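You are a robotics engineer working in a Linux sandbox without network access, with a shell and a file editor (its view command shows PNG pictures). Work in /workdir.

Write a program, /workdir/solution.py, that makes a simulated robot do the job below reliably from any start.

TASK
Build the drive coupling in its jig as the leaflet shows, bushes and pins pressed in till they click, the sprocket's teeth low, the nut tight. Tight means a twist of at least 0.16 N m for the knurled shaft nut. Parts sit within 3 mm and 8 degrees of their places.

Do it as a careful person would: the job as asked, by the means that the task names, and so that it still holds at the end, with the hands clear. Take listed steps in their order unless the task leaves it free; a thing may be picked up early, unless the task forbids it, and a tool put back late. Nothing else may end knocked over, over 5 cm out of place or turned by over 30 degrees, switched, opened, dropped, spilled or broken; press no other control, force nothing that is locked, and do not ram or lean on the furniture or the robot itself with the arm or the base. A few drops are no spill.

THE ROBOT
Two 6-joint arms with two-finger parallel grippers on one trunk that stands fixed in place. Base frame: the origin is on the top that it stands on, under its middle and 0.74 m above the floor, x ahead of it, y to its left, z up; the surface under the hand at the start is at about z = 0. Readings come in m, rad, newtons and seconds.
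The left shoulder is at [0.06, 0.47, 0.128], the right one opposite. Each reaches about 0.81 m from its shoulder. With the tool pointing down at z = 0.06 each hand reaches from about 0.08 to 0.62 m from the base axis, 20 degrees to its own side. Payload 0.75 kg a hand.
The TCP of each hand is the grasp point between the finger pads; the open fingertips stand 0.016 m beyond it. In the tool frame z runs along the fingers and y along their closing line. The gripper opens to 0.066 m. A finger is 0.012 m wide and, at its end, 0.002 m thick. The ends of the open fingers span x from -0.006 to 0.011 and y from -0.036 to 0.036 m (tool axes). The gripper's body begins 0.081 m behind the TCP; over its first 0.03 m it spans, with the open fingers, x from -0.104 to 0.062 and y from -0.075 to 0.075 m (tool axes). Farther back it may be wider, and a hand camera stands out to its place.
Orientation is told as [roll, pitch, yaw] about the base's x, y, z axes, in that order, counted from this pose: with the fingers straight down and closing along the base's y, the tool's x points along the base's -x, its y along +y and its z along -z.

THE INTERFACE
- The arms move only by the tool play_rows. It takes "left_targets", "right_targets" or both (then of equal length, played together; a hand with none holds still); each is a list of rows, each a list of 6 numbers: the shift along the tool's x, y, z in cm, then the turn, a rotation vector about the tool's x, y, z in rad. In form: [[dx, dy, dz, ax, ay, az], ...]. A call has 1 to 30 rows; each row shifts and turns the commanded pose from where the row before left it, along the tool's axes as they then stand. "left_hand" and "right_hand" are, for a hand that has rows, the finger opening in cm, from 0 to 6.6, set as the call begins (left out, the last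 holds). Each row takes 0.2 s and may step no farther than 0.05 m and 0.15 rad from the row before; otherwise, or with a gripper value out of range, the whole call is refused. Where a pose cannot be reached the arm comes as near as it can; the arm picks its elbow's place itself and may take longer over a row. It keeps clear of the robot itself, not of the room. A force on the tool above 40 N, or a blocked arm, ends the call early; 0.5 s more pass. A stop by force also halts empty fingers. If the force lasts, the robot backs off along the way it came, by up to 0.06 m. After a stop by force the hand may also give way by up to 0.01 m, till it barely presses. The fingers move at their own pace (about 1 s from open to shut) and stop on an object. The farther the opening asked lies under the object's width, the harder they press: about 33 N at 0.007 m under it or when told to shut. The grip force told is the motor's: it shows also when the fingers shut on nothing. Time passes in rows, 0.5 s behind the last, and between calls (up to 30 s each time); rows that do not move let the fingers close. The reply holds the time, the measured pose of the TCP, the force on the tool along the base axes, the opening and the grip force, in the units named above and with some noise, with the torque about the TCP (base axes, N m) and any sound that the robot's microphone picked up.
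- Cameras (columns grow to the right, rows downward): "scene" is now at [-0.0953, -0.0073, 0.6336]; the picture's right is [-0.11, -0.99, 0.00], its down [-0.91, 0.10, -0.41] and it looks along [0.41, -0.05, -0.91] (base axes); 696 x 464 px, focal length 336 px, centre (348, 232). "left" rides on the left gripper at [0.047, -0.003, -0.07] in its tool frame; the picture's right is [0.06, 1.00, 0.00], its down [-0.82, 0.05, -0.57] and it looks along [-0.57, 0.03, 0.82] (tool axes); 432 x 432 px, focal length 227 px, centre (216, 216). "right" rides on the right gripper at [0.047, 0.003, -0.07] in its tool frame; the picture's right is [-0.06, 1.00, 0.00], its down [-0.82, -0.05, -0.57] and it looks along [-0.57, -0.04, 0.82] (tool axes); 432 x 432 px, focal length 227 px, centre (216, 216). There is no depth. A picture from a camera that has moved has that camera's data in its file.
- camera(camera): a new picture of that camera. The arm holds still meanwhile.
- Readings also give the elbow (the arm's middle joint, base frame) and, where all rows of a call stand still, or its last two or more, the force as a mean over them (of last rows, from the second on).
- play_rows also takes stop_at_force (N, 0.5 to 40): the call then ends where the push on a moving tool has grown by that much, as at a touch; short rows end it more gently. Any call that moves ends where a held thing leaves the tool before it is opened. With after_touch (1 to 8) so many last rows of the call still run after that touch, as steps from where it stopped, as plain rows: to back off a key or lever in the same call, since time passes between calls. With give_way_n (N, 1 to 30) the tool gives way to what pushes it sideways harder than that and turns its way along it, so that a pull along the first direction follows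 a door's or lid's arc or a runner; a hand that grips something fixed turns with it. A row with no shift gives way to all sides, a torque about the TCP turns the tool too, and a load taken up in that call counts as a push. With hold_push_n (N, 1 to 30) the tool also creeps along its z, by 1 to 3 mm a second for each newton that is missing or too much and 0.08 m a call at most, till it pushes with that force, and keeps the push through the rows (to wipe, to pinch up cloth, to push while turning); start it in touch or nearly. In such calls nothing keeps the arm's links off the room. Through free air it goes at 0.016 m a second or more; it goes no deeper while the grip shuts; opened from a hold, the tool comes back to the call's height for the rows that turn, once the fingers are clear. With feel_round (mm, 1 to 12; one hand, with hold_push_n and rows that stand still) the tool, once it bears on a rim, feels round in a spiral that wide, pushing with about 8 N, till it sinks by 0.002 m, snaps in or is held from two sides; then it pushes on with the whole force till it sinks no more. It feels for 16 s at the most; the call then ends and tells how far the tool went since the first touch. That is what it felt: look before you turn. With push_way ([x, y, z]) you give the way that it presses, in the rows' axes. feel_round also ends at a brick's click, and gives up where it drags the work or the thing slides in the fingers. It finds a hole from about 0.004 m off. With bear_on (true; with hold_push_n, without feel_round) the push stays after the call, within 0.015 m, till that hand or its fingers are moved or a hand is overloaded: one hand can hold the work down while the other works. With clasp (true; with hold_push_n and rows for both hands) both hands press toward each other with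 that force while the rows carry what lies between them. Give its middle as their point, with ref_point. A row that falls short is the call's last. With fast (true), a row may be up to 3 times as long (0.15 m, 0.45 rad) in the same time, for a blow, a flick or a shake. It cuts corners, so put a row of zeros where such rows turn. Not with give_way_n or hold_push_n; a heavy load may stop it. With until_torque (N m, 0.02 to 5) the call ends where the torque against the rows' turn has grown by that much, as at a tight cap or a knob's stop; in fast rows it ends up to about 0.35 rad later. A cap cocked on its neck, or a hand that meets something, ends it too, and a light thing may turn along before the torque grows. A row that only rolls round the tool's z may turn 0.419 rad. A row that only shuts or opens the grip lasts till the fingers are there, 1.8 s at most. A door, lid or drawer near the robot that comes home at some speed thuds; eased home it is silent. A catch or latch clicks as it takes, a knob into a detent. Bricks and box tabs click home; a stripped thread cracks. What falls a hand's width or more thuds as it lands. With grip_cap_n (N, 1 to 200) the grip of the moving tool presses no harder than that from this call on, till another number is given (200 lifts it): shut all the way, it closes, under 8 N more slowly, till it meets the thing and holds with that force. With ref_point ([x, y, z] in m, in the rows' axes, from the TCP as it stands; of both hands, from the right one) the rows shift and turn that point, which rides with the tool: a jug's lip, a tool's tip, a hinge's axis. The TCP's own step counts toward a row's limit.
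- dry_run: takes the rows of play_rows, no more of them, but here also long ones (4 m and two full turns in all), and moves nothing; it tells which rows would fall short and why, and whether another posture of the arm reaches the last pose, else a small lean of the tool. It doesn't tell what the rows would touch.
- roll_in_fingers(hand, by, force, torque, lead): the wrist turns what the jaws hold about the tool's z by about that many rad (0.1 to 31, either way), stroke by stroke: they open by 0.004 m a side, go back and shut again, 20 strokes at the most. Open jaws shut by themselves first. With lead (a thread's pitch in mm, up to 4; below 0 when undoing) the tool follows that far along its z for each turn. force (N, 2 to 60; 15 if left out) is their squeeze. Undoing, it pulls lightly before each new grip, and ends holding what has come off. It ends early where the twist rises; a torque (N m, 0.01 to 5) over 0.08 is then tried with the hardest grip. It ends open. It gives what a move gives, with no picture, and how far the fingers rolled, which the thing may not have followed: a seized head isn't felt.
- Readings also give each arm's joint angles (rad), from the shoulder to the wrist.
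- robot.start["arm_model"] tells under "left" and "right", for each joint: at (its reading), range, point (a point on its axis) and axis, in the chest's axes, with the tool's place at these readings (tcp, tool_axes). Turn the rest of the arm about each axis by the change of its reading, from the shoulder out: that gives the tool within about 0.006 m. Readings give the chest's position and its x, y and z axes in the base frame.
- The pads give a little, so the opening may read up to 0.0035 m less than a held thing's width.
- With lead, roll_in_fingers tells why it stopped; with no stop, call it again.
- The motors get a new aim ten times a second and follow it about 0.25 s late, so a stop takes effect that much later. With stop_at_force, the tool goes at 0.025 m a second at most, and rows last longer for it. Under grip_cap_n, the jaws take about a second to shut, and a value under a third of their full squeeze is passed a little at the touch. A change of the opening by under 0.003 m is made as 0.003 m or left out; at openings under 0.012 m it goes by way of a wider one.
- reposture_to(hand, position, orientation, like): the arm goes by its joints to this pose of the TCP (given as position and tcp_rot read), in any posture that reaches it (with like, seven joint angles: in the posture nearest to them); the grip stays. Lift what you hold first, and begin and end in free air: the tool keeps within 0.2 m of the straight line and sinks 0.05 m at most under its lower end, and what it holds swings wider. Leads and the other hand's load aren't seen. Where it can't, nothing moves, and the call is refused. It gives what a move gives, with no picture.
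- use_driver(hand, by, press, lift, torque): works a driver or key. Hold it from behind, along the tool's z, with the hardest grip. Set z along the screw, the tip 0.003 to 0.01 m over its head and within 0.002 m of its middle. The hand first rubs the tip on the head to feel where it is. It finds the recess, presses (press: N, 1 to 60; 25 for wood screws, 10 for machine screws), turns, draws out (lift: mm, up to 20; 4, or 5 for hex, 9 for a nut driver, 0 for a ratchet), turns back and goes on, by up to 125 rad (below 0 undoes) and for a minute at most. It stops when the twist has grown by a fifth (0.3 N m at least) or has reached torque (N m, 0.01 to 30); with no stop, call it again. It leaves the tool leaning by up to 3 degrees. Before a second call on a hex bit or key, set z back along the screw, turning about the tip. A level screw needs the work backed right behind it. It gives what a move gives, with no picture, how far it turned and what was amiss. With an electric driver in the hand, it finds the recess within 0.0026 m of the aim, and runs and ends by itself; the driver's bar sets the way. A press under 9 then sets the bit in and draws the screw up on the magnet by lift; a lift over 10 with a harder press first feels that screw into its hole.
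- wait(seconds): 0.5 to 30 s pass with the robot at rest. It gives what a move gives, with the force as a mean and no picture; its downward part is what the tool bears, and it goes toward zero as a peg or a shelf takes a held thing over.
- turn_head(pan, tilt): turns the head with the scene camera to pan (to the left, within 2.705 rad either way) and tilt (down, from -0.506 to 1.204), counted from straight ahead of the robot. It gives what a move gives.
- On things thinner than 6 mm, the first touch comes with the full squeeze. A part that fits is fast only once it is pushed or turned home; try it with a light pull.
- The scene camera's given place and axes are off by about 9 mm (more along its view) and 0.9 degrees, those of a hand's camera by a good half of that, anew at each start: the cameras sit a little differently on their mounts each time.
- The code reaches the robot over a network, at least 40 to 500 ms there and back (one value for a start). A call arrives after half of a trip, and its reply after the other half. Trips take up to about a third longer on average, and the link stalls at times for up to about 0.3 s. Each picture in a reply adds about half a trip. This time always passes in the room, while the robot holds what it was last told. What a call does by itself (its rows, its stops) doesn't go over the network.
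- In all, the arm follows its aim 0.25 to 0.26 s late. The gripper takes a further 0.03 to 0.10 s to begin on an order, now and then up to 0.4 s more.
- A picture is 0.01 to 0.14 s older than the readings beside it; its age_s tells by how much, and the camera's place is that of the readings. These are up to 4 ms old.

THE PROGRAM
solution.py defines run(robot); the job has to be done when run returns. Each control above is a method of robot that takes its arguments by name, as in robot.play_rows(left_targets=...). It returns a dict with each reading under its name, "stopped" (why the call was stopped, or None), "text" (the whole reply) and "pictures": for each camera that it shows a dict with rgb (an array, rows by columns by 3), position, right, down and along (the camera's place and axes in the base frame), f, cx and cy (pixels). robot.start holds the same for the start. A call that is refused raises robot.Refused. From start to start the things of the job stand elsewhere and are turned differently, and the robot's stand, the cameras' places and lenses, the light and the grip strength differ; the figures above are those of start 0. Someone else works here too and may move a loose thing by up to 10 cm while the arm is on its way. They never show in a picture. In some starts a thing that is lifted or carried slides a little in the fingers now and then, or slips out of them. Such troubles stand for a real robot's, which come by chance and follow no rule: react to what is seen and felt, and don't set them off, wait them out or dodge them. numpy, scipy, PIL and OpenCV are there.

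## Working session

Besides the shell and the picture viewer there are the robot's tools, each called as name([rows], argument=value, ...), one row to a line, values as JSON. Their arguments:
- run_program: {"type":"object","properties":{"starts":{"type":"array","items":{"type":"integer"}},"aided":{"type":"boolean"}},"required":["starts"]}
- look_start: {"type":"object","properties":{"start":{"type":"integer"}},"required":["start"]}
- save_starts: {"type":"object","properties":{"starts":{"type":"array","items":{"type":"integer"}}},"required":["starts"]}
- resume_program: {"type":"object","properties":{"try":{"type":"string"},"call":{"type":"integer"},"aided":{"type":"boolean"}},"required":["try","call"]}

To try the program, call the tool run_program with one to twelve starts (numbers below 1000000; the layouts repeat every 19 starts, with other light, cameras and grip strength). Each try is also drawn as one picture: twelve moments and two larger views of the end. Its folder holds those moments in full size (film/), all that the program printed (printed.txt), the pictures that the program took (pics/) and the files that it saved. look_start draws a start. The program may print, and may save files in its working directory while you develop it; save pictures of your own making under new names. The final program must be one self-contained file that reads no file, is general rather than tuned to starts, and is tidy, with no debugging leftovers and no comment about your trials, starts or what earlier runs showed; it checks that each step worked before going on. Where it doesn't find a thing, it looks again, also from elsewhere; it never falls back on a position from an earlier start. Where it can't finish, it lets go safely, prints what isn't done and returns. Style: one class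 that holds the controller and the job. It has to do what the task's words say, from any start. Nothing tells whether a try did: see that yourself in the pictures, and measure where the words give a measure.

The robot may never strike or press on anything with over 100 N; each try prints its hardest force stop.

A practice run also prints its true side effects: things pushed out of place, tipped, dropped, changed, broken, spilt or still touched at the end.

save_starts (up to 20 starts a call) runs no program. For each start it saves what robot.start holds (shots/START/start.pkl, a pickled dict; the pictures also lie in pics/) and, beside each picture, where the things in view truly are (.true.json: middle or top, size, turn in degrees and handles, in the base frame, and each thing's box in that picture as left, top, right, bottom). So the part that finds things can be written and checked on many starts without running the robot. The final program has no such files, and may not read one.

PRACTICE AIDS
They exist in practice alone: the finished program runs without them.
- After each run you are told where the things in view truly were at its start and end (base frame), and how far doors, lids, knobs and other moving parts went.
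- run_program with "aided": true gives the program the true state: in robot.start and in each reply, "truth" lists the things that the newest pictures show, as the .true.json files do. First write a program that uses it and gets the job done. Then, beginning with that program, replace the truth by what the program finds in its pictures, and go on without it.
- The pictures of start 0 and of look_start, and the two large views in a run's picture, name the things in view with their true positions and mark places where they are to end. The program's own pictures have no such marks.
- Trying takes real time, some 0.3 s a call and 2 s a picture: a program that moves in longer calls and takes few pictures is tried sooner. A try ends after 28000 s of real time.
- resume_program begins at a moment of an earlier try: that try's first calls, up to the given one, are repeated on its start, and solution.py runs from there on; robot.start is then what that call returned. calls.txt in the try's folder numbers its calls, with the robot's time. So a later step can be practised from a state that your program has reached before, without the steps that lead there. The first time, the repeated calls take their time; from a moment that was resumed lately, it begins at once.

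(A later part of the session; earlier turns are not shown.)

```bash
cd /workdir && cat src/d_arm.py src/e_find.py src/f_room.py
```

```text
# ---------------------------------------------------------------- arms

# Joints: waist, shoulder, elbow, forearm roll, wrist pitch, wrist roll.
SHOULDERS = {"left": np.array([0.06, 0.47, 0.1279]), "right": np.array([0.06, -0.47, 0.1279])}
SENSES = {"left": np.array([-1, 1, 1, -1, 1, -1.0]), "right": np.ones(6)}
UPPER_ARM, FOREARM, WRIST, ELBOW_BEND = 0.30586, 0.3, 0.1997, 0.19595
LOWEST = np.array([-3.0, -1.75, 0.36, -2.95, 0.3, -2.95])
HIGHEST = np.array([3.0, 1.16, 3.0, 2.95, 2.12, 2.95])
DOWN = turn_y(np.pi)


def links(hand, joints):
    """The frames of the six joints and of the tool."""
    q = joints * SENSES[hand]
    waist = pose(SHOULDERS[hand]) @ turn_z(q[0])
    shoulder = waist @ turn_y(q[1] + ELBOW_BEND)
    elbow = shoulder @ shift(z=UPPER_ARM) @ turn_y(q[2] - ELBOW_BEND)
    forearm = elbow @ shift(z=FOREARM) @ turn_z(q[3])
    wrist = forearm @ turn_y(q[4])
    palm = wrist @ turn_z(q[5])
    return waist, shoulder, elbow, forearm, wrist, palm, palm @ shift(z=WRIST)


def forward(hand, joints):
    return links(hand, joints)[-1]


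def backward(hand, tool):
    """The joints that give a tool pose; the elbow is straight if it is out of reach."""
    wrist = tool[:3, 3] - WRIST * tool[:3, 2] - SHOULDERS[hand]
    bend = np.arccos(np.clip((wrist @ wrist - UPPER_ARM ** 2 - FOREARM ** 2) / (2 * UPPER_ARM * FOREARM), -1, 1))
    rise = np.arctan2(np.hypot(*wrist[:2]), wrist[2]) - np.arctan2(FOREARM * np.sin(bend),
                                                                   UPPER_ARM + FOREARM * np.cos(bend))
    rest = (turn_z(heading(wrist)) @ turn_y(rise + bend)).T[:3, :3] @ tool[:3, :3]
    return SENSES[hand] * [heading(wrist), rise - ELBOW_BEND, bend + ELBOW_BEND, heading(rest[:, 2]),
                           np.arccos(np.clip(rest[2, 2], -1, 1)), np.arctan2(rest[2, 1], -rest[2, 0])]


def leeway(joints):
    """How far the joints are inside their ranges."""
    return float(min((joints - LOWEST).min(), (HIGHEST - joints).min()))


def joint_axes(hand, frames):
    return np.array([f[:3, i] for f, i in zip(frames, (2, 1, 1, 2, 1, 2))]) * SENSES[hand][:, None]


def leverage(hand, joints):
    """Torque on each joint for a force and torque at the TCP."""
    frames = links(hand, joints)
    axes = joint_axes(hand, frames)
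    return np.c_[np.cross(axes, [frames[-1][:3, 3] - f[:3, 3] for f in frames[:6]]), axes]


def weight_torques(hand, joints, load=0.0):
    frames = links(hand, joints)
    axes, origins = joint_axes(hand, frames), np.array([f[:3, 3] for f in frames[:6]])
    torques = np.zeros(6)
    for link, mass, middle in ((1, 0.8, (0, 0, 0.2)), (2, 0.75, (0, 0, 0.17)), (5, 0.7, (-0.005, 0, 0.08)),
                               (5, load, (0, 0, WRIST))):
        arms = carry(frames[link], middle) - origins[:link + 1]
        torques[:link + 1] -= 9.81 * mass * (arms[:, 1] * axes[:link + 1, 0] - arms[:, 0] * axes[:link + 1, 1])
    return torques


def read_pose(reply, hand):
    return pose(reply[hand + "_position"], Rotation.from_euler("xyz", reply[hand + "_tcp_rot"]).as_matrix()) @ DOWN
# ---------------------------------------------------------------- finding parts

# Ranges of light, warmth and ruddiness that tell the parts' materials apart.
LOOKS = {
    "upper hub": ((0.9, 9), (-0.1, 0.09), (-1, 0.05)),
    "ring": ((0.55, 1.8), (0.15, 1), (0.07, 1)),
    "bush": ((0, 0.75), (-0.15, 0.1), (-1, 0.07)),
    "pin": ((0.85, 9), (-0.1, 0.07), (-1, 0.05)),
    "bearing": ((0.8, 2.5), (-0.04, 0.25), (0.06, 1)),
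    "collar": ((0.55, 1.8), (0.08, 1), (0, 0.24)),
    "sprocket": ((0, 0.9), (-0.15, 0.1), (-1, 0.07)),
    "nut": ((0.85, 9), (-0.1, 0.07), (-1, 0.05)),
}


def blobs(view, mask):
    """The mask's patches with their holes filled: each a crop of the view, its slices, its pixels and its area."""
    contours = cv2.findContours(mask.astype(np.uint8), cv2.RETR_EXTERNAL, cv2.CHAIN_APPROX_NONE)[0]
    for contour in contours:
        x, y, wide, tall = cv2.boundingRect(contour)
        pad = max(wide, tall) // 2
        x0, y0 = max(x - pad, 0), max(y - pad, 0)
        window = np.s_[y0:y + tall + pad, x0:x + wide + pad]
        crop = SimpleNamespace(pose=view.pose, f=view.f, centre=view.centre - (x0, y0), hidden=view.hidden[window])
        filled = cv2.drawContours(np.zeros(crop.hidden.shape, np.uint8), [contour - (x0, y0)], 0, 1, -1) > 0
        ray = rays(view, (x + wide / 2, y + tall / 2))
        area = filled.sum() * (view.pose[2, 3] / ray[2] / view.f) ** 2 / np.linalg.norm(ray)
        if filled.sum() > 25:
            yield crop, window, filled, area


def middle_of(mask):
    return np.argwhere(mask).mean(0)[::-1]


def match_silhouette(crop, filled, shape, rest):
    """Lay a resting shape over a patch; give their overlap and its pose."""
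    level = carry(rest, (0, 0, height(shape) / 2))[2]
    lies = abs(rest[2, 2]) < 0.9

    def moments(mask):
        spots = on_level(crop, np.argwhere(mask)[:, ::-1], level)[:, :2]
        return spots.mean(0), heading(np.linalg.eigh(np.cov(spots.T))[1][:, 1]) if lies else 0.0

    (middle, direction), matches = moments(filled), []
    for yaw in (direction, direction + np.pi) if lies else (0.0,):
        spot = middle
        for _ in range(4):
            place = shift(*spot) @ turn_z(yaw) @ rest
            blurred, drawn = (silhouette(crop, shape, place, grow) & ~crop.hidden for grow in (1, 0))
            matches += [((mask & filled).sum() / (mask | filled).sum(), place) for mask in (blurred, drawn)]
            if drawn.sum() > 5:
                drawn_middle, drawn_direction = moments(drawn)
                spot, yaw = spot + middle - drawn_middle, yaw + wrap(direction - drawn_direction, np.pi)
    return max(matches, key=lambda match: match[0])


def loose_part(kind, stance, place, overlap=0.8, clear=True):
    return SimpleNamespace(kind=kind, stance=stance, pose=place, overlap=overlap, clear=clear, doubt=0, seen_close=False)


def find_parts(view, pixels):
    """The loose parts that a picture shows on the bench; one that touches something else is told by its colour."""
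    found, square = [], np.ones((3, 3), np.uint8)
    left = pixels.thing.copy()
    for mask in (pixels.thing, pixels.light > 1.25, pixels.light < 0.6, pixels.warmth > 0.12):
        split = mask is not pixels.thing
        mask = cv2.morphologyEx((mask & left).astype(np.uint8), cv2.MORPH_OPEN if split else cv2.MORPH_CLOSE, square)
        for crop, window, filled, area in blobs(view, mask):
            around = (cv2.dilate(filled.astype(np.uint8), square, iterations=3) > 0) & ~filled
            if not 150e-6 < area < 0.013 or (split and pixels.bare[window][around].mean() < 0.35):
                continue
            own = filled & pixels.thing[window]
            looks = [np.percentile(image[window][own], share)
                     for image, share in ((pixels.light, 60), (pixels.warmth, 60), (pixels.ruddy, 90))]
            guesses = [(overlap - 0.1 * ((kind, stance) in RIGHTED), place, kind, stance)
                       for kind in LOOSE if all(low < look < high for look, (low, high) in zip(looks, LOOKS[kind]))
                       for stance, rest in STANCES[kind].items()
                       for overlap, place in [match_silhouette(crop, filled, SHAPES[kind], rest)]]
            overlap, place, kind, stance = max(guesses, key=lambda guess: guess[0], default=(0, None, None, None))
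            if overlap > (0.72 if split else 0.56):
                left[window] &= ~filled
                shown = in_sight(view, project(view, shape_points(SHAPES[kind], place)[:, :3])).mean()
                found.append(loose_part(kind, stance, place, overlap, clear=overlap * np.sqrt(shown) > 0.7))
    return found


def spot_of(part):
    """The spot on the bench under a part's middle."""
    return shift(*carry(part.pose, (0, 0, height(SHAPES[part.kind]) / 2))[:2])


def apart(a, b):
    return flat_gap(spot_of(a), spot_of(b))


def fit_pin(view, starts, jig):
    """Fit a lying pin near some poses, each good to so many pixels; its shank may rest on the jig's plate."""
    shape = SHAPES["pin"]
    heed_tint(view)
    starts = starts + [(start @ PROPPED, reach) for start, reach in starts
                       if start[2, 2] > 0 and column_gaps(start[None, :3, 3], jig)[0] < 0.012]
    place = best_fit(fit_resting(view, shape, start, reach, range(-16, 17, 4), (3, 3, 0.3, 0.1, 0.1, 3))
                     for start, reach in starts).pose
    level = pose(place[:3, 3]) @ turn_z(heading(place[:3, 2]))
    return best_fit(fit_outline(view, shape, pose(along * MM * level[:3, 0]) @ place,
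                                (10, 0.5, 0.2, 0.1, 0.1, 1), place, level, spans=(3, 2, 2, 1.5))
                    for along in np.arange(-9, 10, 1.5))


def fit_stance(view, guesses):
    """Fit a part in all its stances near some guesses, each good to so many pixels; give the best stance and fit."""
    options = []
    for part, reach in guesses:
        shape = SHAPES[part.kind]
        span = 90 if len(shape.solids) == 1 else 180
        for stance, rest in STANCES[part.kind].items():
            start = part.pose if stance == part.stance else spot_of(part) @ rest
            yaws = range(-span, span, 15) if stance == "lying" else YAWS.get(part.kind, (0,))
            options.append((stance, fit_resting(view, shape, start, reach, yaws)))
    return max(options, key=lambda option: option[1].evidence)


def find_hub(view, pixels):
    """The lower hub: the bright disc whose edges fit it best."""
    shape, fits = SHAPES["lower hub"], []
    bright = (pixels.thing & (pixels.light > 1.1) & (abs(pixels.warmth) < 0.12)).astype(np.uint8)
    for _, window, filled, area in blobs(view, cv2.morphologyEx(bright, cv2.MORPH_OPEN, np.ones((5, 5), np.uint8))):
        if 0.004 < area < 0.02:
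            spot = on_level(view, middle_of(filled) + (window[1].start, window[0].start), HUB_FACE)
            tries = [slide_outline(view, shape, pose(spot) @ turn_z(yaw), 9) for yaw in np.arange(-45, 45, 10) * DEG]
            fits.append(fit_outline(view, shape, max(tries, key=lambda t: t[0])[1],
                                    (10, 10, 3, 0.5, 0.5, 10), spans=(3, 2, 2, 1.5)))
    return max(fits, key=lambda fit: fit.quality, default=None)
# ---------------------------------------------------------------- free room

# Obstacles are upright columns: x, y, radius, bottom, top.
ROBOT_COLUMNS = np.array(
    [(0, 0, 0.055, 0, 0.02), (0, 0, 0.04, 0, 0.12)]
    + [(-0.4 * z, 0, 0.04, z - 0.05, z + 0.05) for z in np.arange(0.1, 0.6, 0.07)]
    + [(x, y, size, 0, top) for y in (-0.47, 0.47)
       for x, size, top in ((0.06, 0.112, 0.085), (0.06, 0.075, 0.16), (-0.09, 0.075, 0.09))])
GRID_CORNER, GRID_STEP, GRID_SHAPE = np.array([-0.3, -0.75, 0.005]), 0.01, (115, 151, 33)
LEAFLET_LEAN = 0.48

# Between the fingertips: the middle of the pads, the spot that the hand rolls about, and where the pads pinch.
PAD_TIP = np.array([2.6, 0, 16]) * MM
ROLL_TIP = np.array([-1.0, 0, 16]) * MM
PINCH = PAD_TIP - 6 * MM * UP


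def columns(shape, place):
    rows = []
    for s in shape.solids:
        ends = carry(place, [(s.x, s.y, z) for z in (s.bottom, (s.bottom + s.top) / 2, s.top)])
        if abs(place[2, 2]) > 0.95:
            rows.append((*ends[1, :2], s.radius, ends[:, 2].min(), ends[:, 2].max()))
        else:
            rows += [(x, y, s.radius, z - s.radius, z + s.radius) for x, y, z in ends]
    return np.array(rows)


@lru_cache
def gripper_points(opening):
    """Points on the gripper in the tool frame; the fourth value is the room that each needs."""
    points = []
    for back in (0, 8, 16, 26, 36, 50, 66, 82):
        points += [(x, side * (opening / MM / 2 + y), 16 - back, back / 16)
                   for x in (-3 - 0.3 * back, 2, 8 + 0.24 * back) for y in (0, min(2 + 0.42 * back, 24))
                   for side in (1, -1)]
    points += [(x, y, z, 8) for x in (-25, 0, 25) for y in range(-75, 76, 25) for z in (-83, -125)]
    points += [(x, y, z, 8) for x in (45, 68) for y in (-12, 12) for z in (-68, -100)]
    points += [(x, y, z, 8) for x in (-113, -82, -50) for y in (-35, 0, 35) for z in (-96, -152)]
    points += [(0, 0, z, 45) for z in (-160, -200)]
    return np.array(points) * MM


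def shape_points(shape, place):
    angles = np.arange(12) * np.pi / 6
    points = [(s.radius * np.cos(a), s.radius * np.sin(a), z)
              for s in shape.solids for z in (s.bottom, s.top) for a in angles]
    return np.c_[carry(place, points), np.zeros(len(points))]


def column_gaps(points, obstacles):
    """Each point's distance from the nearest column."""
    x, y, size, bottom, top = obstacles.T
    beside = np.hypot(points[:, :1] - x, points[:, 1:2] - y) - size
    beyond = np.maximum(points[:, 2:] - top, bottom - points[:, 2:])
    return np.where((beside > 0) & (beyond > 0), np.hypot(beside, beyond), np.maximum(beside, beyond)).min(1)


def clutter_field(view, pixels, known):
    """Distances to whatever else stands on the bench, taken as tall as the picture allows.

    Small things and the wooden block are low, and the pale leaflet leans away on its stand.
    """
    square = np.ones((3, 3), np.uint8)
    cells = GRID_CORNER + GRID_STEP * np.moveaxis(np.indices(GRID_SHAPE, np.float32), 0, -1)
    u, v = np.moveaxis(np.round(project(view, cells)).astype(np.int32), -1, 0)
    u, v = np.clip(u, 0, known.shape[1] - 1), np.clip(v, 0, known.shape[0] - 1)

    def patches(mask, least, most, grow):
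        chosen = np.zeros(mask.shape, np.uint8)
        for _, window, filled, area in blobs(view, cv2.morphologyEx(mask.astype(np.uint8), cv2.MORPH_OPEN, square)):
            if least < area < most:
                cv2.fillConvexPoly(chosen[window], cv2.convexHull(np.argwhere(filled)[:, ::-1]), 1)
        return cv2.dilate(chosen, square, iterations=grow) > 0

    wooden = pixels.thing & (pixels.warmth > 0.13) & (0.28 * pixels.warmth < pixels.ruddy) & (pixels.ruddy < 0.2)
    unknown = ~pixels.bare & ~known & ~patches(wooden, 0.006, 0.02, 4)
    unknown = cv2.morphologyEx(unknown.astype(np.uint8), cv2.MORPH_OPEN, square) > 0
    pale = patches(pixels.thing & (pixels.light > 1.15) & (abs(pixels.warmth) < 0.15), 0.02, np.inf, 3)
    taken = np.cumprod(unknown[v, u], axis=2, dtype=bool)
    taken[patches(unknown, 0, 0.002, 1)[v, u][..., 0], 2:] = False
    leaflet = (pale & unknown)[v, u][..., 0]
    for level in range(1, GRID_SHAPE[2]):
        taken[..., level] &= np.roll(leaflet, round(LEAFLET_LEAN * level), axis=0) | ~leaflet
    taken[patches(wooden, 0.006, 0.02, 1)[v, u][..., :3].all(2), :3] = True
    for x, y, size, *_ in ROBOT_COLUMNS:
        taken[np.hypot(cells[:, :, 0, 0] - x, cells[:, :, 0, 1] - y) < size + 0.035] = False
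    return (distance_transform_edt(~taken) - 0.5).astype(np.float32) * GRID_STEP


def clutter_gaps(points, field):
    cells = (points - GRID_CORNER) / GRID_STEP
    above = np.maximum(cells[:, 2] - GRID_SHAPE[2] + 1, 0) * GRID_STEP
    return map_coordinates(field, cells.T, order=1, mode="nearest") + above
```

```bash
cd /workdir && cat src/g_job.py
```

```text
# ---------------------------------------------------------------- the job

# Where the fingertips end above a part's foot and the width that they hold there (in mm), the
# part's mass, and the tool's leans from the part's axis at the jig (in degrees, with their costs).
Grip = namedtuple("Grip", "tips width mass leans")
UPRIGHT = {0: 0, 15: 5, -15: 5}
GRIPS = {
    "ring": Grip(1, 44, 0.06, UPRIGHT),
    "bush": Grip(16.5, 24, 0.01, UPRIGHT),
    "upper hub": Grip(30, 16, 0.4, UPRIGHT),
    "pin": Grip(34.5, 17, 0.04, {54: 0, 62: 1, 48: 1}),
    "bearing": Grip(1, 35, 0.05, UPRIGHT),
    "collar": Grip(1.5, 25, 0.03, UPRIGHT),
    "sprocket": Grip(6.5, 30, 0.08, UPRIGHT),
    "nut": Grip(1.5, 28, 0.06, {0: 0}),
}

# Further leans for merely moving a part on the bench; a lying one can also be taken a little from the side.
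BENCH_LEANS = {"upright": {0: 0, 15: 1, 28: 2, 40: 5}, "lying": {84: 0, 69: 1, 99: 1, 54: 2, 114: 2},
               "inverted": {180: 0, 165: 1, 152: 2}}
SIDE_LEANS = {"upright": {0: 0}, "lying": {0: 0, 8: 1.5, -8: 1.5, 15: 3, -15: 3}, "inverted": {0: 0}}

# A fallen part is taken at the first lean and set down in its next stance at the second; it tips the rest of the way.
TURNING_LEANS = {"lying": (-60, -44), "inverted": (-140, -133)}

# The leaflet's steps: the part, its places on the lower hub, and the heights over the hub's face
# of its foot when it is home, when it begins to fit, and when it clears all (in mm).
Step = namedtuple("Step", "kind places seat mouth clear")
MIDDLE = [(0, 0)]
STEPS = (
    Step("ring", MIDDLE, 0, 15, 15),
    Step("bush", HOLES, -17.2, 0, 0),
    Step("upper hub", MIDDLE, 9, 15, 15),
    Step("pin", HOLES, -13.3, 21, 21),
    Step("bearing", MIDDLE, 35, 74, 87),
    Step("collar", MIDDLE, 46, 74, 87),
    Step("sprocket", MIDDLE, 60, 74, 87),
    Step("nut", MIDDLE, 76, 87, 87),
)
PUSH_FITS = ("bush", "pin")

# How far apart the fingertips stand to press on a part, and how high over its foot (in mm).
PRESSES = {"ring": (35, 9), "bush": (14, 24.5), "upper hub": (24, 26), "pin": (4, 47), "bearing": (24, 11),
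           "collar": (20, 14), "sprocket": (22, 16), "nut": (18, 16)}

# The joints trail their aims by a droop for each N m of weight and by the play of their friction.
DROOP = np.array([0, 3, 3, 10, 10, 0]) * 1e-3
PLAY = np.array([4, 9, 8, 1.5, 2, 5]) * 1e-3
NEAR_ENOUGH = np.array([4, 7, 6, 15, 15, 7]) * 1e-3
ROLL = np.array([0, 0, 0, 0, 0, 1.0])
ROCK = 0.013 * ROLL
FINE = [1, 3, 4]

# An arm's errors: six joint offsets, the fingers' place on the wrist, and the sag of three joints.
USUAL_ERRORS = np.r_[np.zeros(6), 1.1 * MM, 0.5 * MM, 0, 0.2 * DEG, 0, 0, 0, 0, -0.4 * DEG]
ERROR_SPREAD = np.r_[[DEG] * 3, [3 * DEG] * 3, [0.7 * MM] * 3, [0.5 * DEG] * 3, 0.05 * DEG, 0.1 * DEG, 0.5 * DEG]

# The nut: the twist that counts as tight (N m), its pitch, the turn that runs it down, and one stroke of the wrist.
TWIST, PITCH, THREAD, STROKE = 0.16, 1.5 * MM, 38, 5.6

OPEN = 0.066
WIDE = 0.05
HOVER = 0.045
DETOUR = 4
HEAD_POSES = ((0.0, 1.1), (0.15, 1.0), (-0.15, 1.2))
LOOKOUTS = ((0.12, 0.32), (0.08, 0.16), (0.2, 0.04), (0.28, 0.16), (0.44, 0.05), (0.44, 0.22), (0.28, 0.32),
            (0.44, 0.4), (0.28, 0.48), (0.42, 0.56), (-0.04, 0.28))
Plan = namedtuple("Plan", "cost hand grasp tool")


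def true_pose(hand, joints, torques, errors):
    sag = np.r_[0, errors[12:], errors[14], 0] * torques
    return forward(hand, joints + errors[:6] + sag) @ from_twist(errors[6:12])


def grasp_pose(kind, tilt):
    """The tool's pose on a part: the pads pinch its axis a little behind their tips."""
    depth = (PAD_TIP - PINCH)[2]
    pinch = GRIPS[kind].tips * MM + depth + (0 if kind == "pin" else 4 * MM * abs(np.sin(tilt * DEG)))
    if abs(tilt) > 60:
        pinch = min(pinch, height(SHAPES[kind]) - (10 if abs(tilt) > 120 else 5) * MM)
    tip = ROLL_TIP if kind == "nut" and not tilt else PAD_TIP
    return shift(z=pinch) @ turn_y(tilt * DEG) @ DOWN @ pose(depth * UP - tip)


def bench_grasps(part):
    """All the ways to hold a part for moving it, with their costs."""
    return [(turn_z(side * DEG) @ grasp_pose(part.kind, tilt) @ shift(z=-0.2 * abs(side) * MM), cost + side_cost)
            for size, cost in BENCH_LEANS[part.stance].items() for tilt in {size, -size}
            for side, side_cost in SIDE_LEANS[part.stance].items()]


def spins(place, count=24):
    return [place @ turn_z(angle) for angle in np.arange(count) * 2 * np.pi / count]


class Setback(Exception):
    """A step did not work and has to be tried again."""


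class CouplingBuilder:
    def __init__(self, robot):
        self.robot = robot
        self.reply = robot.start
        self.arms = {hand: SimpleNamespace(
            aim=self.joints(hand), sense=np.zeros(6), stuck=np.zeros(6), errors=USUAL_ERRORS, held=None,
            mount=inverse(read_pose(robot.start, hand)) @ told_pose(robot.start["pictures"][hand])) for hand in HANDS}
        self.hub = None
        self.ready = False
        self.tight = False
        self.head_poses = cycle(HEAD_POSES)
        self.search_offsets = cycle((0.0, 0.04, -0.04))
        self.vain_searches = 0
        self.fitted = []
        self.parts = []
        self.misses = []
        self.unsure = []
        self.dead_ends = []
        self.sightings = []
        self.sounds = []
        self.scene_error = np.eye(4)
        self.clutter = np.ones(GRID_SHAPE, np.float32)

    # ------------------------------------------------------------ where the arms are

    def joints(self, hand):
        return backward(hand, read_pose(self.reply, hand))

    def torques(self, hand, joints):
        held = self.arms[hand].held
        return weight_torques(hand, joints, GRIPS[held.kind].mass if held else 0.0)

    def tool(self, hand, joints=None):
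        """Where the fingers truly are at these readings of the joints."""
        joints = self.joints(hand) if joints is None else joints
        return true_pose(hand, joints, self.torques(hand, joints), self.arms[hand].errors)

    def joints_for(self, hand, tool):
        errors = self.arms[hand].errors
        joints = backward(hand, tool @ inverse(from_twist(errors[6:12]))) - errors[:6]
        return joints - np.r_[0, errors[12:], errors[14], 0] * self.torques(hand, joints)

    def width(self, hand):
        return self.reply[hand + "_gripper_width"]

    # ------------------------------------------------------------ moving

    def play(self, hand, aims, **options):
        """Send the joints' aims as rows."""
        arm, rows = self.arms[hand], []
        for aim in aims:
            count = 1
            while True:
                tools = [forward(hand, joints) for joints in np.linspace(arm.aim, aim, count + 1)]
                steps = np.array([to_twist(inverse(a) @ b) for a, b in zip(tools, tools[1:])])
                if (np.linalg.norm(steps.reshape(-1, 2, 3), axis=2) < (0.048, 0.148)).all():
                    break
                count += 1
            rows += (steps * [100, 100, 100, 1, 1, 1]).tolist()
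            arm.aim = aim
        for first in range(0, len(rows), 30):
            self.reply = self.robot.play_rows(**{hand + "_targets": rows[first:first + 30]}, **options)
            self.listen()
            reason = self.reply["stopped"]
            if reason:
                self.take_aim(hand)
                raise Setback(f"the {hand} arm was stopped: {reason}")
        if "out of reach" in self.reply["text"]:
            self.take_aim(hand)

    def rock(self, hand, aims):
        """Play small steps while rocking the hand, as the arm overlooks them otherwise."""
        self.play(hand, [aim + ROCK * (-1) ** i for i, aim in enumerate(aims)] + [aims[-1]])

    def follow(self, hand, path):
        """Lead the joints along a path, ahead of it by their droop and play."""
        arm, begin = self.arms[hand], self.joints(hand)
        slack = np.clip(begin - arm.aim - DROOP * self.torques(hand, begin), -2.2 * PLAY, 2.2 * PLAY)
        aims, last = [], begin
        for joints in path:
            moving = abs(joints - last) > 2e-4
            sense = np.where(moving, np.sign(joints - last), arm.sense)
            slack = np.where(sense != arm.sense, -sense * PLAY, slack - sense * moving * arm.stuck * 0.25 * PLAY)
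            arm.sense, arm.stuck, last = sense, np.zeros(6), np.where(moving, joints, last)
            aims.append(joints - DROOP * self.torques(hand, joints) - slack)
        self.play(hand, aims)
        arm.stuck = (abs(self.joints(hand) - begin) < 0.25 * abs(last - begin)).astype(float)

    def slide(self, hand, target, pace=0.012):
        """Move the tool along a straight line, easing out at its end."""
        begin = self.tool(hand)
        twist = to_twist(inverse(begin) @ target)
        count = int(2 + max(np.linalg.norm(twist[:3]) / pace, np.linalg.norm(twist[3:]) / 0.08))
        shares = np.sin(np.linspace(0, np.pi / 2, count + 1)[1:])
        self.follow(hand, [self.joints_for(hand, begin @ from_twist(twist * s)) for s in shares])

    def fine_turns(self, hand, point, way):
        """The turns of shoulder, forearm and wrist that move a point of the tool by a small way."""
        joints, turns = self.joints(hand), np.zeros(6)
        here = carry(self.tool(hand, joints), point)
        slopes = np.array([carry(self.tool(hand, joints + 1e-3 * unit), point) - here
                           for unit in np.eye(6)[FINE]]).T / 1e-3
        turns[FINE] = slopes.T @ np.linalg.solve(slopes @ slopes.T + 1e-4 * np.eye(3), way)
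        return turns

    def softness(self, hand):
        """How much more the hand gives way at a long reach than at a middling one."""
        return float(np.clip((leverage(hand, self.joints(hand))[1, 2] / 0.42) ** 2, 1, 2))

    def home_in(self, hand, target, point=PAD_TIP, gap=0.0, run_up=8 * MM, pace=1.6 * MM):
        """Bring a point of the tool down to a gap over its place, or to a light touch just short of that.

        The joints that stick most are set first and then left slack. The shoulder alone lowers
        the hand, and the wrist keeps it on its line.
        """
        arm, goal = self.arms[hand], carry(target, point) + gap * UP
        self.dead_ends.append((hand, target))
        start = self.joints_for(hand, target) + self.fine_turns(hand, point, (gap + run_up) * UP)
        for _ in range(4):
            now = self.joints(hand)
            off = abs(start - now) > NEAR_ENOUGH
            if not off.any():
                break
            self.follow(hand, [now + share * off * (start - now) for share in (0.4, 0.75, 0.93, 1)])
        now = self.joints(hand)
        aim = np.r_[(now - DROOP * self.torques(hand, now) + 0.7 * PLAY * [0, 1, 0, 0, 0, 0])[:3], arm.aim[3:]]
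        arm.sense = np.array([0, 1.0, 0, 0, 0, 0])
        miss, lag, give = goal - carry(self.tool(hand), point), 0.0, self.softness(hand) * MM
        for count in range(16):
            gain, drop, before = max(1 / (count + 1.2), 0.3), np.clip(-miss[2], 0, pace), miss[2]
            aim = aim + self.fine_turns(hand, point, np.r_[gain * miss[:2], -drop])
            self.rock(hand, [aim, aim])
            miss = goal - carry(self.tool(hand), point)
            aside, lag = np.hypot(*miss[:2]), max(lag + drop - 2 * (miss[2] - before), 0)
            touches = lag > 4.5 * give and miss[2] > -5 * MM and aside < 3 * MM
            if touches:
                self.rock(hand, [aim + self.fine_turns(hand, point, lag * UP)] * 2)
            if touches or (count and miss[2] > -0.7 * MM and aside < (1.3 + 0.1 * count) * MM):
                self.dead_ends.pop()
                return
            if lag > 11 * give:
                break
        raise Setback("the hand is held up")

    def push(self, hand, target, force):
        """Press down on a pose with the shoulder and the elbow, so that the wrist does not shove sideways."""
        arm = self.arms[hand]
        joints = self.joints_for(hand, shift(z=(self.tool(hand) - target)[2, 3]) @ target)
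        load = -force * leverage(hand, joints)[:, 2] * [0, 1, 1, 0, 0, 0]
        aim = joints + DROOP * (1.35 * load - self.torques(hand, joints)) + 0.6 * PLAY * np.sign(load)
        self.play(hand, np.linspace(arm.aim, aim, 6)[[1, 2, 3, 4, 5, 5]])
        arm.sense = np.zeros(6)

    def grip(self, hand, opening):
        self.play(hand, [self.arms[hand].aim], **{hand + "_hand": opening * 100})

    def take_aim(self, hand):
        """Tell the arm to stay where it is without pressing, so that its aim is known."""
        arm, joints = self.arms[hand], self.joints(hand)
        arm.aim, arm.sense = joints - DROOP * self.torques(hand, joints), np.zeros(6)
        tool = forward(hand, arm.aim)
        turn = Rotation.from_matrix((tool @ DOWN)[:3, :3]).as_euler("xyz")
        try:
            self.reply = self.robot.reposture_to(hand=hand, position=tool[:3, 3].tolist(), orientation=turn.tolist())
            self.listen()
        except self.robot.Refused:
            arm.aim = joints

    def listen(self):
        self.sounds += [sound for sound in [self.reply.get("heard")] if sound]

    # ------------------------------------------------------------ finding a way

    def assembly(self):
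        """The shape of what is built so far, on the lower hub's face."""
        shapes = [SHAPES["lower hub"]] + [raised(SHAPES[step.kind], step.seat, at) for step, at in self.fitted]
        return Shape(sum((s.solids for s in shapes), ()), sum((s.circles for s in shapes), ()))

    def obstacles(self, but=None):
        things = [(SHAPES[part.kind], part.pose) for part in self.parts if part is not but]
        if self.hub is not None:
            things += [(JIG, self.hub), (self.assembly(), self.hub)]
        return np.vstack([ROBOT_COLUMNS] + [columns(*thing) for thing in things])

    def gaps(self, tool, points, obstacles):
        placed = carry(tool, points[:, :3])
        gaps = np.minimum(column_gaps(placed, obstacles), clutter_gaps(placed, self.clutter))
        return np.minimum(gaps, placed[:, 2] + 2 * MM) - points[:, 3]

    def awkwardness(self, hand, tool, opening, obstacles, rise=HOVER, sink=0.0):
        """How awkward it is to come down to a pose from above; infinite where the arm cannot."""
        lifts = [shift(z=z) @ tool for z in (sink, rise / 3, rise)]
        joints = self.joints_for(hand, tool)
        spare = leeway(joints)
        spare = min(spare, leeway(self.joints_for(hand, lifts[-1]))) if spare > 0 else spare
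        if spare <= 0:
            return np.inf
        gaps = np.concatenate([self.gaps(lift, gripper_points(opening), obstacles) for lift in lifts])
        if gaps.min() < -4 * MM:
            return np.inf
        crowding = np.sum(np.maximum(1 - gaps / (14 * MM), 0) ** 3) / 4 + 5 * max(-gaps.min(), 0) / MM
        stretch = 3 * max(1 - spare / 0.3, 0) ** 2 + 1.5 * max(1.1 - joints[2], 0)
        failures = sum(name == hand and (abs(tool - other)[:3] < (0.2, 0.2, 0.2, 0.02)).all()
                       for name, other in self.dead_ends)
        return crowding + stretch + 4 * failures + 0.1 * abs(joints[5]) + 0.1 * abs(joints[3])

    def best_tool(self, hand, tools, *limits):
        return min(((self.awkwardness(hand, tool, *limits), tool) for tool in tools), key=lambda pair: pair[0])

    def tucked(self, hand, waist=0.0, roll=0.0):
        joints = backward(hand, pose(SHOULDERS[hand] + (0.22, 0, 0.125)) @ DOWN)
        return np.r_[waist, joints[1:5], roll]

    def travel(self, hand, target):
        """Go by the joints to a pose, on the shortest of some ways that is free."""
        arm, obstacles = self.arms[hand], self.obstacles()
        points = gripper_points(self.width(hand))
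        if arm.held:
            points = np.vstack([points, shape_points(SHAPES[arm.held.kind], arm.held.pose)])
        ends = [self.joints(hand), self.joints_for(hand, target)]

        def gap(joints):
            return self.gaps(self.tool(hand, joints), points, obstacles).min()

        def detours(joints):
            tucked = self.tucked(hand, joints[0], joints[5])
            lifted = [self.joints_for(hand, shift(z=z) @ self.tool(hand, joints)) for z in (0.03, 0.07, 0.12, 0.18)]
            drawn_in = [joints + share * (tucked - joints) for share in (0.3, 0.6, 1)]
            return [joints] + [q for q in lifted if leeway(q) > 0] + drawn_in

        def spaced(corners, pace):
            tips = np.array([forward(hand, q)[:3, 3] for q in corners])
            lengths = np.maximum(np.linalg.norm(np.diff(tips, axis=0), axis=1) / 0.04,
                                 abs(np.diff(corners, axis=0)).max(1) / 0.13) + 1e-6
            marks = np.r_[0, np.cumsum(lengths)]
            return np.array([np.interp(pace(marks[-1]), marks, column) for column in np.transpose(corners)]).T

        def eased(length):
            speeds = np.r_[0.3, 0.65, np.ones(max(int(np.ceil(length - 2)), 0)), 0.6, 0.3, 0.12, 0.04]
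            return np.cumsum(speeds) * length / speeds.sum()

        def shortfall(corners):
            way = spaced(corners, lambda length: np.arange(0.3, length, 0.4))
            tips = np.array([forward(hand, q)[:3, 3] for q in [*ends, *way]])
            needed = np.min([gap(q) + 0.4 * np.linalg.norm(tips[2:] - tip, axis=1) for q, tip in zip(ends, tips)], 0)
            return max((min(need - 2 * MM, 0.025) - gap(q) for q, need in zip(way, needed)), default=0)

        ways = [[ends[0], a, b, ends[1]] for a in detours(ends[0]) for b in detours(ends[1])]
        ways.sort(key=lambda corners: len(spaced(corners, lambda length: np.arange(0, length, 0.1))))
        way = next((way for way in ways if shortfall(way) <= 0), None) or min(ways, key=shortfall)
        self.follow(hand, spaced(way, eased))

    def parked(self, hand):
        return abs(self.joints(hand) - self.tucked(hand)).max() < 0.1

    def make_room(self, hand):
        self.park(HANDS[1 - HANDS.index(hand)])

    def park(self, hand):
        if not self.parked(hand):
            self.travel(hand, self.tool(hand, self.tucked(hand)))

    # ------------------------------------------------------------ looking

    def look(self, hand):
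        picture, tool = self.robot.camera(camera=hand)["pictures"][hand], self.tool(hand)
        view = make_view(picture, tool @ self.arms[hand].mount)
        view.hidden = finger_silhouette(view, tool, self.width(hand))
        return view

    def survey(self):
        """Park the hands and map the bench with the scene camera."""
        for hand in HANDS:
            self.park(hand)
        picture = self.robot.camera(camera="scene")["pictures"]["scene"]
        view = make_view(picture, self.scene_error @ told_pose(picture))
        if self.hub is None:
            fit = find_hub(view, classify_pixels(view))
            if fit is None or fit.quality < 0.6:
                raise Setback("the lower hub is not in sight")
            self.hub = pose((*fit.pose[:2, 3], HUB_FACE)) @ turn_z(wrap(heading(fit.pose[:3, 0]), np.pi / 2))
        view.hidden = silhouette(view, JIG, self.hub, 1) | silhouette(view, self.assembly(), self.hub, 2)
        pixels = classify_pixels(view)
        self.note_parts(find_parts(view, pixels))
        known = view.hidden.copy()
        for part in self.parts:
            known |= silhouette(view, SHAPES[part.kind], part.pose, 3)
        self.clutter = clutter_field(view, pixels, known)

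    def note_parts(self, seen):
        """List the parts that the scene camera shows.

        What a hand has seen from close by outranks them, and of the other earlier parts as many
        are kept in mind as are missing.
        """
        seen = [part for part in seen if column_gaps(part.pose[None, :3, 3], ROBOT_COLUMNS[:1])[0] > 0.005]
        kept = [part for part in self.parts if part.seen_close and any(apart(part, other) < 0.025 for other in seen)]
        unseen = [part for part in self.parts if all(apart(part, other) >= 0.025 for other in seen)]
        seen = [part for part in seen if all(apart(part, other) >= 0.025 for other in kept)]
        for part in seen:
            part.doubt = sum(other.kind == part.kind and apart(other, part) < 0.02 for other in self.misses)
        self.parts = sorted(kept + seen, key=lambda part: part.doubt - part.overlap - part.seen_close)
        for part in unseen:
            needed = sum(len(self.free_places(step)) for step in STEPS if step.kind == part.kind)
            if len(self.candidates(part.kind)) < needed:
                self.parts.append(part)

    def note_close(self, part):
        part.seen_close, part.doubt = True, 0
        self.parts = [part] + [other for other in self.parts if apart(part, other) >= 0.02]

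    def candidates(self, kind):
        return [part for part in self.parts if part.kind == kind and part.doubt < 2]

    def bench_view(self, hand):
        """A hand's picture without the jig, and the loose parts in it."""
        view = self.look(hand)
        view.hidden |= silhouette(view, self.assembly(), self.hub, 1)
        return view, find_parts(view, classify_pixels(view))

    def look_at(self, hand, spot):
        """The loose parts that a hand sees from above a spot; none if it cannot get there."""
        tools = [place @ turn_y(tilt * DEG) @ DOWN @ shift(0.02, 0, -0.13)
                 for place in spins(spot, 12) for tilt in (0, -20)]
        cost, tool = self.best_tool(hand, tools, OPEN + 0.02, self.obstacles(), 0.01)
        if cost > 5:
            return []
        self.travel(hand, tool)
        return self.bench_view(hand)[1]

    def search(self, kind):
        """Look over the bench with the hands' cameras, and closer at each glimpse, till a part of this kind shows."""
        offset = next(self.search_offsets)
        for hand, side in zip(HANDS, (1, -1)):
            self.grip(hand, OPEN)
            spots = [shift(x + offset, side * (y + offset)) for x, y in LOOKOUTS]
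            spots[:0] = [shift(*part.pose[:2, 3]) for part in self.misses[-1:] if part.kind == kind]
            glimpsed = []
            while spots:
                spot = spots.pop(0)
                for part in self.look_at(hand, spot):
                    if part.kind != kind:
                        continue
                    if part.clear and flat_gap(part.pose, spot) < 0.17:
                        self.note_close(part)
                    elif len(glimpsed) < 5 and all(apart(part, other) > 0.04 for other in glimpsed):
                        glimpsed.append(part)
                        spots.insert(0, shift(*part.pose[:2, 3]))
                if self.candidates(kind):
                    return
            self.park(hand)
        self.vain_searches += 1
        raise Setback(f"no {kind} is in sight")

    def find_mount(self, hand):
        """Place a hand's camera by where it sees the fingers, against another background if need be."""
        shape = finger_shape(self.width(hand))
        for waist in (0, 0.3, 0.6, 0.9):
            self.travel(hand, self.tool(hand, self.tucked(hand, waist)))
            view, tool = self.look(hand), self.tool(hand)
            view.hidden[:] = False
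            starts = [slide_outline(view, shape, pose(back * MM * view.pose[:3, 2]) @ tool, 36)[1]
                      for back in range(-24, 25, 3)]
            fit = max((fit_outline(view, shape, start, (6, 6, 6, 0.6, 0.6, 0.6), tool, spans=(6, 4, 3, 2, 2))
                       for start in starts), key=lambda fit: fit.quality)
            if fit.quality > 0.85 - 0.2 * waist:
                self.arms[hand].mount = inverse(fit.pose) @ view.pose
                return
        raise Setback(f"the {hand} camera does not show the fingers clearly")

    def calibrate(self, hand):
        """Learn an arm's errors from varied views of the lower hub."""
        obstacles, shape, taken = self.obstacles(), SHAPES["lower hub"], []
        for _ in range(9):
            distance = 0.095 if taken else 0.15
            tools = [place @ turn_y(tilt * DEG) @ DOWN @ shift(0.2 * distance, 0, -distance)
                     for place in spins(self.hub, 12) for tilt in (-15, 0, 25, 50)]
            options = [(self.joints_for(hand, tool), tool) for tool in tools
                       if self.awkwardness(hand, tool, OPEN + 0.03, obstacles, 0.01) < 2]
            if not options or len(taken) == 5:
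                break
            joints, tool = max(options, key=lambda option: min(
                (np.linalg.norm((option[0] - q) * (2, 2, 2, 1, 1, 0.6)) for q in taken), default=-option[1][2, 2]))
            self.travel(hand, tool)
            view = self.look(hand)
            tries = [slide_outline(view, shape, self.hub @ turn_z(yaw * DEG), 45) for yaw in (-6, 0, 6)]
            fit = fit_outline(view, shape, max(tries, key=lambda t: t[0])[1], (30, 30, 30, 6, 6, 8),
                              spans=(10, 8, 6, 5, 4, 3, 2, 2, 1.5))
            taken.append(joints)
            if fit.quality > 0.6:
                self.add_sighting(hand, fit)
        if sum(sighting[0] == hand for sighting in self.sightings) < 3:
            raise Setback(f"the {hand} camera does not show the lower hub clearly")

    def add_sighting(self, hand, fit):
        """Solve anew for both arms' errors and the hub's place."""
        joints = self.joints(hand)
        noise = fit.covariance + np.diag([0.3 * MM] * 3 + [0.12 * DEG] * 3) ** 2
        self.sightings.append((hand, joints, self.torques(hand, joints), inverse(self.tool(hand)) @ fit.pose,
                               np.linalg.inv(np.linalg.cholesky(noise))))

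        def unpack(values):
            errors = {name: USUAL_ERRORS + ERROR_SPREAD * part for name, part in zip(HANDS, values[:30].reshape(2, -1))}
            return errors, self.hub @ shift(*values[30:32] * 0.03) @ turn_z(values[32] * 0.1)

        def misses(values):
            errors, hub = unpack(values)
            return np.concatenate([values] + [
                weight @ to_twist(inverse(hub) @ true_pose(name, q, torques, errors[name]) @ seen)
                for name, q, torques, seen, weight in self.sightings])

        errors, hub = unpack(least_squares(misses, np.zeros(33), method="lm", max_nfev=300).x)
        self.scene_error = pose(hub[:3, 3] - self.hub[:3, 3]) @ self.scene_error
        self.hub = hub
        for name in HANDS:
            self.arms[name].errors = errors[name]

    def prepare(self):
        """Find the jig, and calibrate the cameras and the arms."""
        for hand in HANDS:
            self.take_aim(hand)
            self.travel(hand, self.tool(hand, self.tucked(hand, self.joints(hand)[0])))
            self.park(hand)
        pan, tilt = next(self.head_poses)
        self.reply = self.robot.turn_head(pan=pan, tilt=tilt)
        self.survey()
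        for hand in HANDS:
            self.find_mount(hand)
            self.calibrate(hand)
            self.park(hand)
        self.ready = True
```

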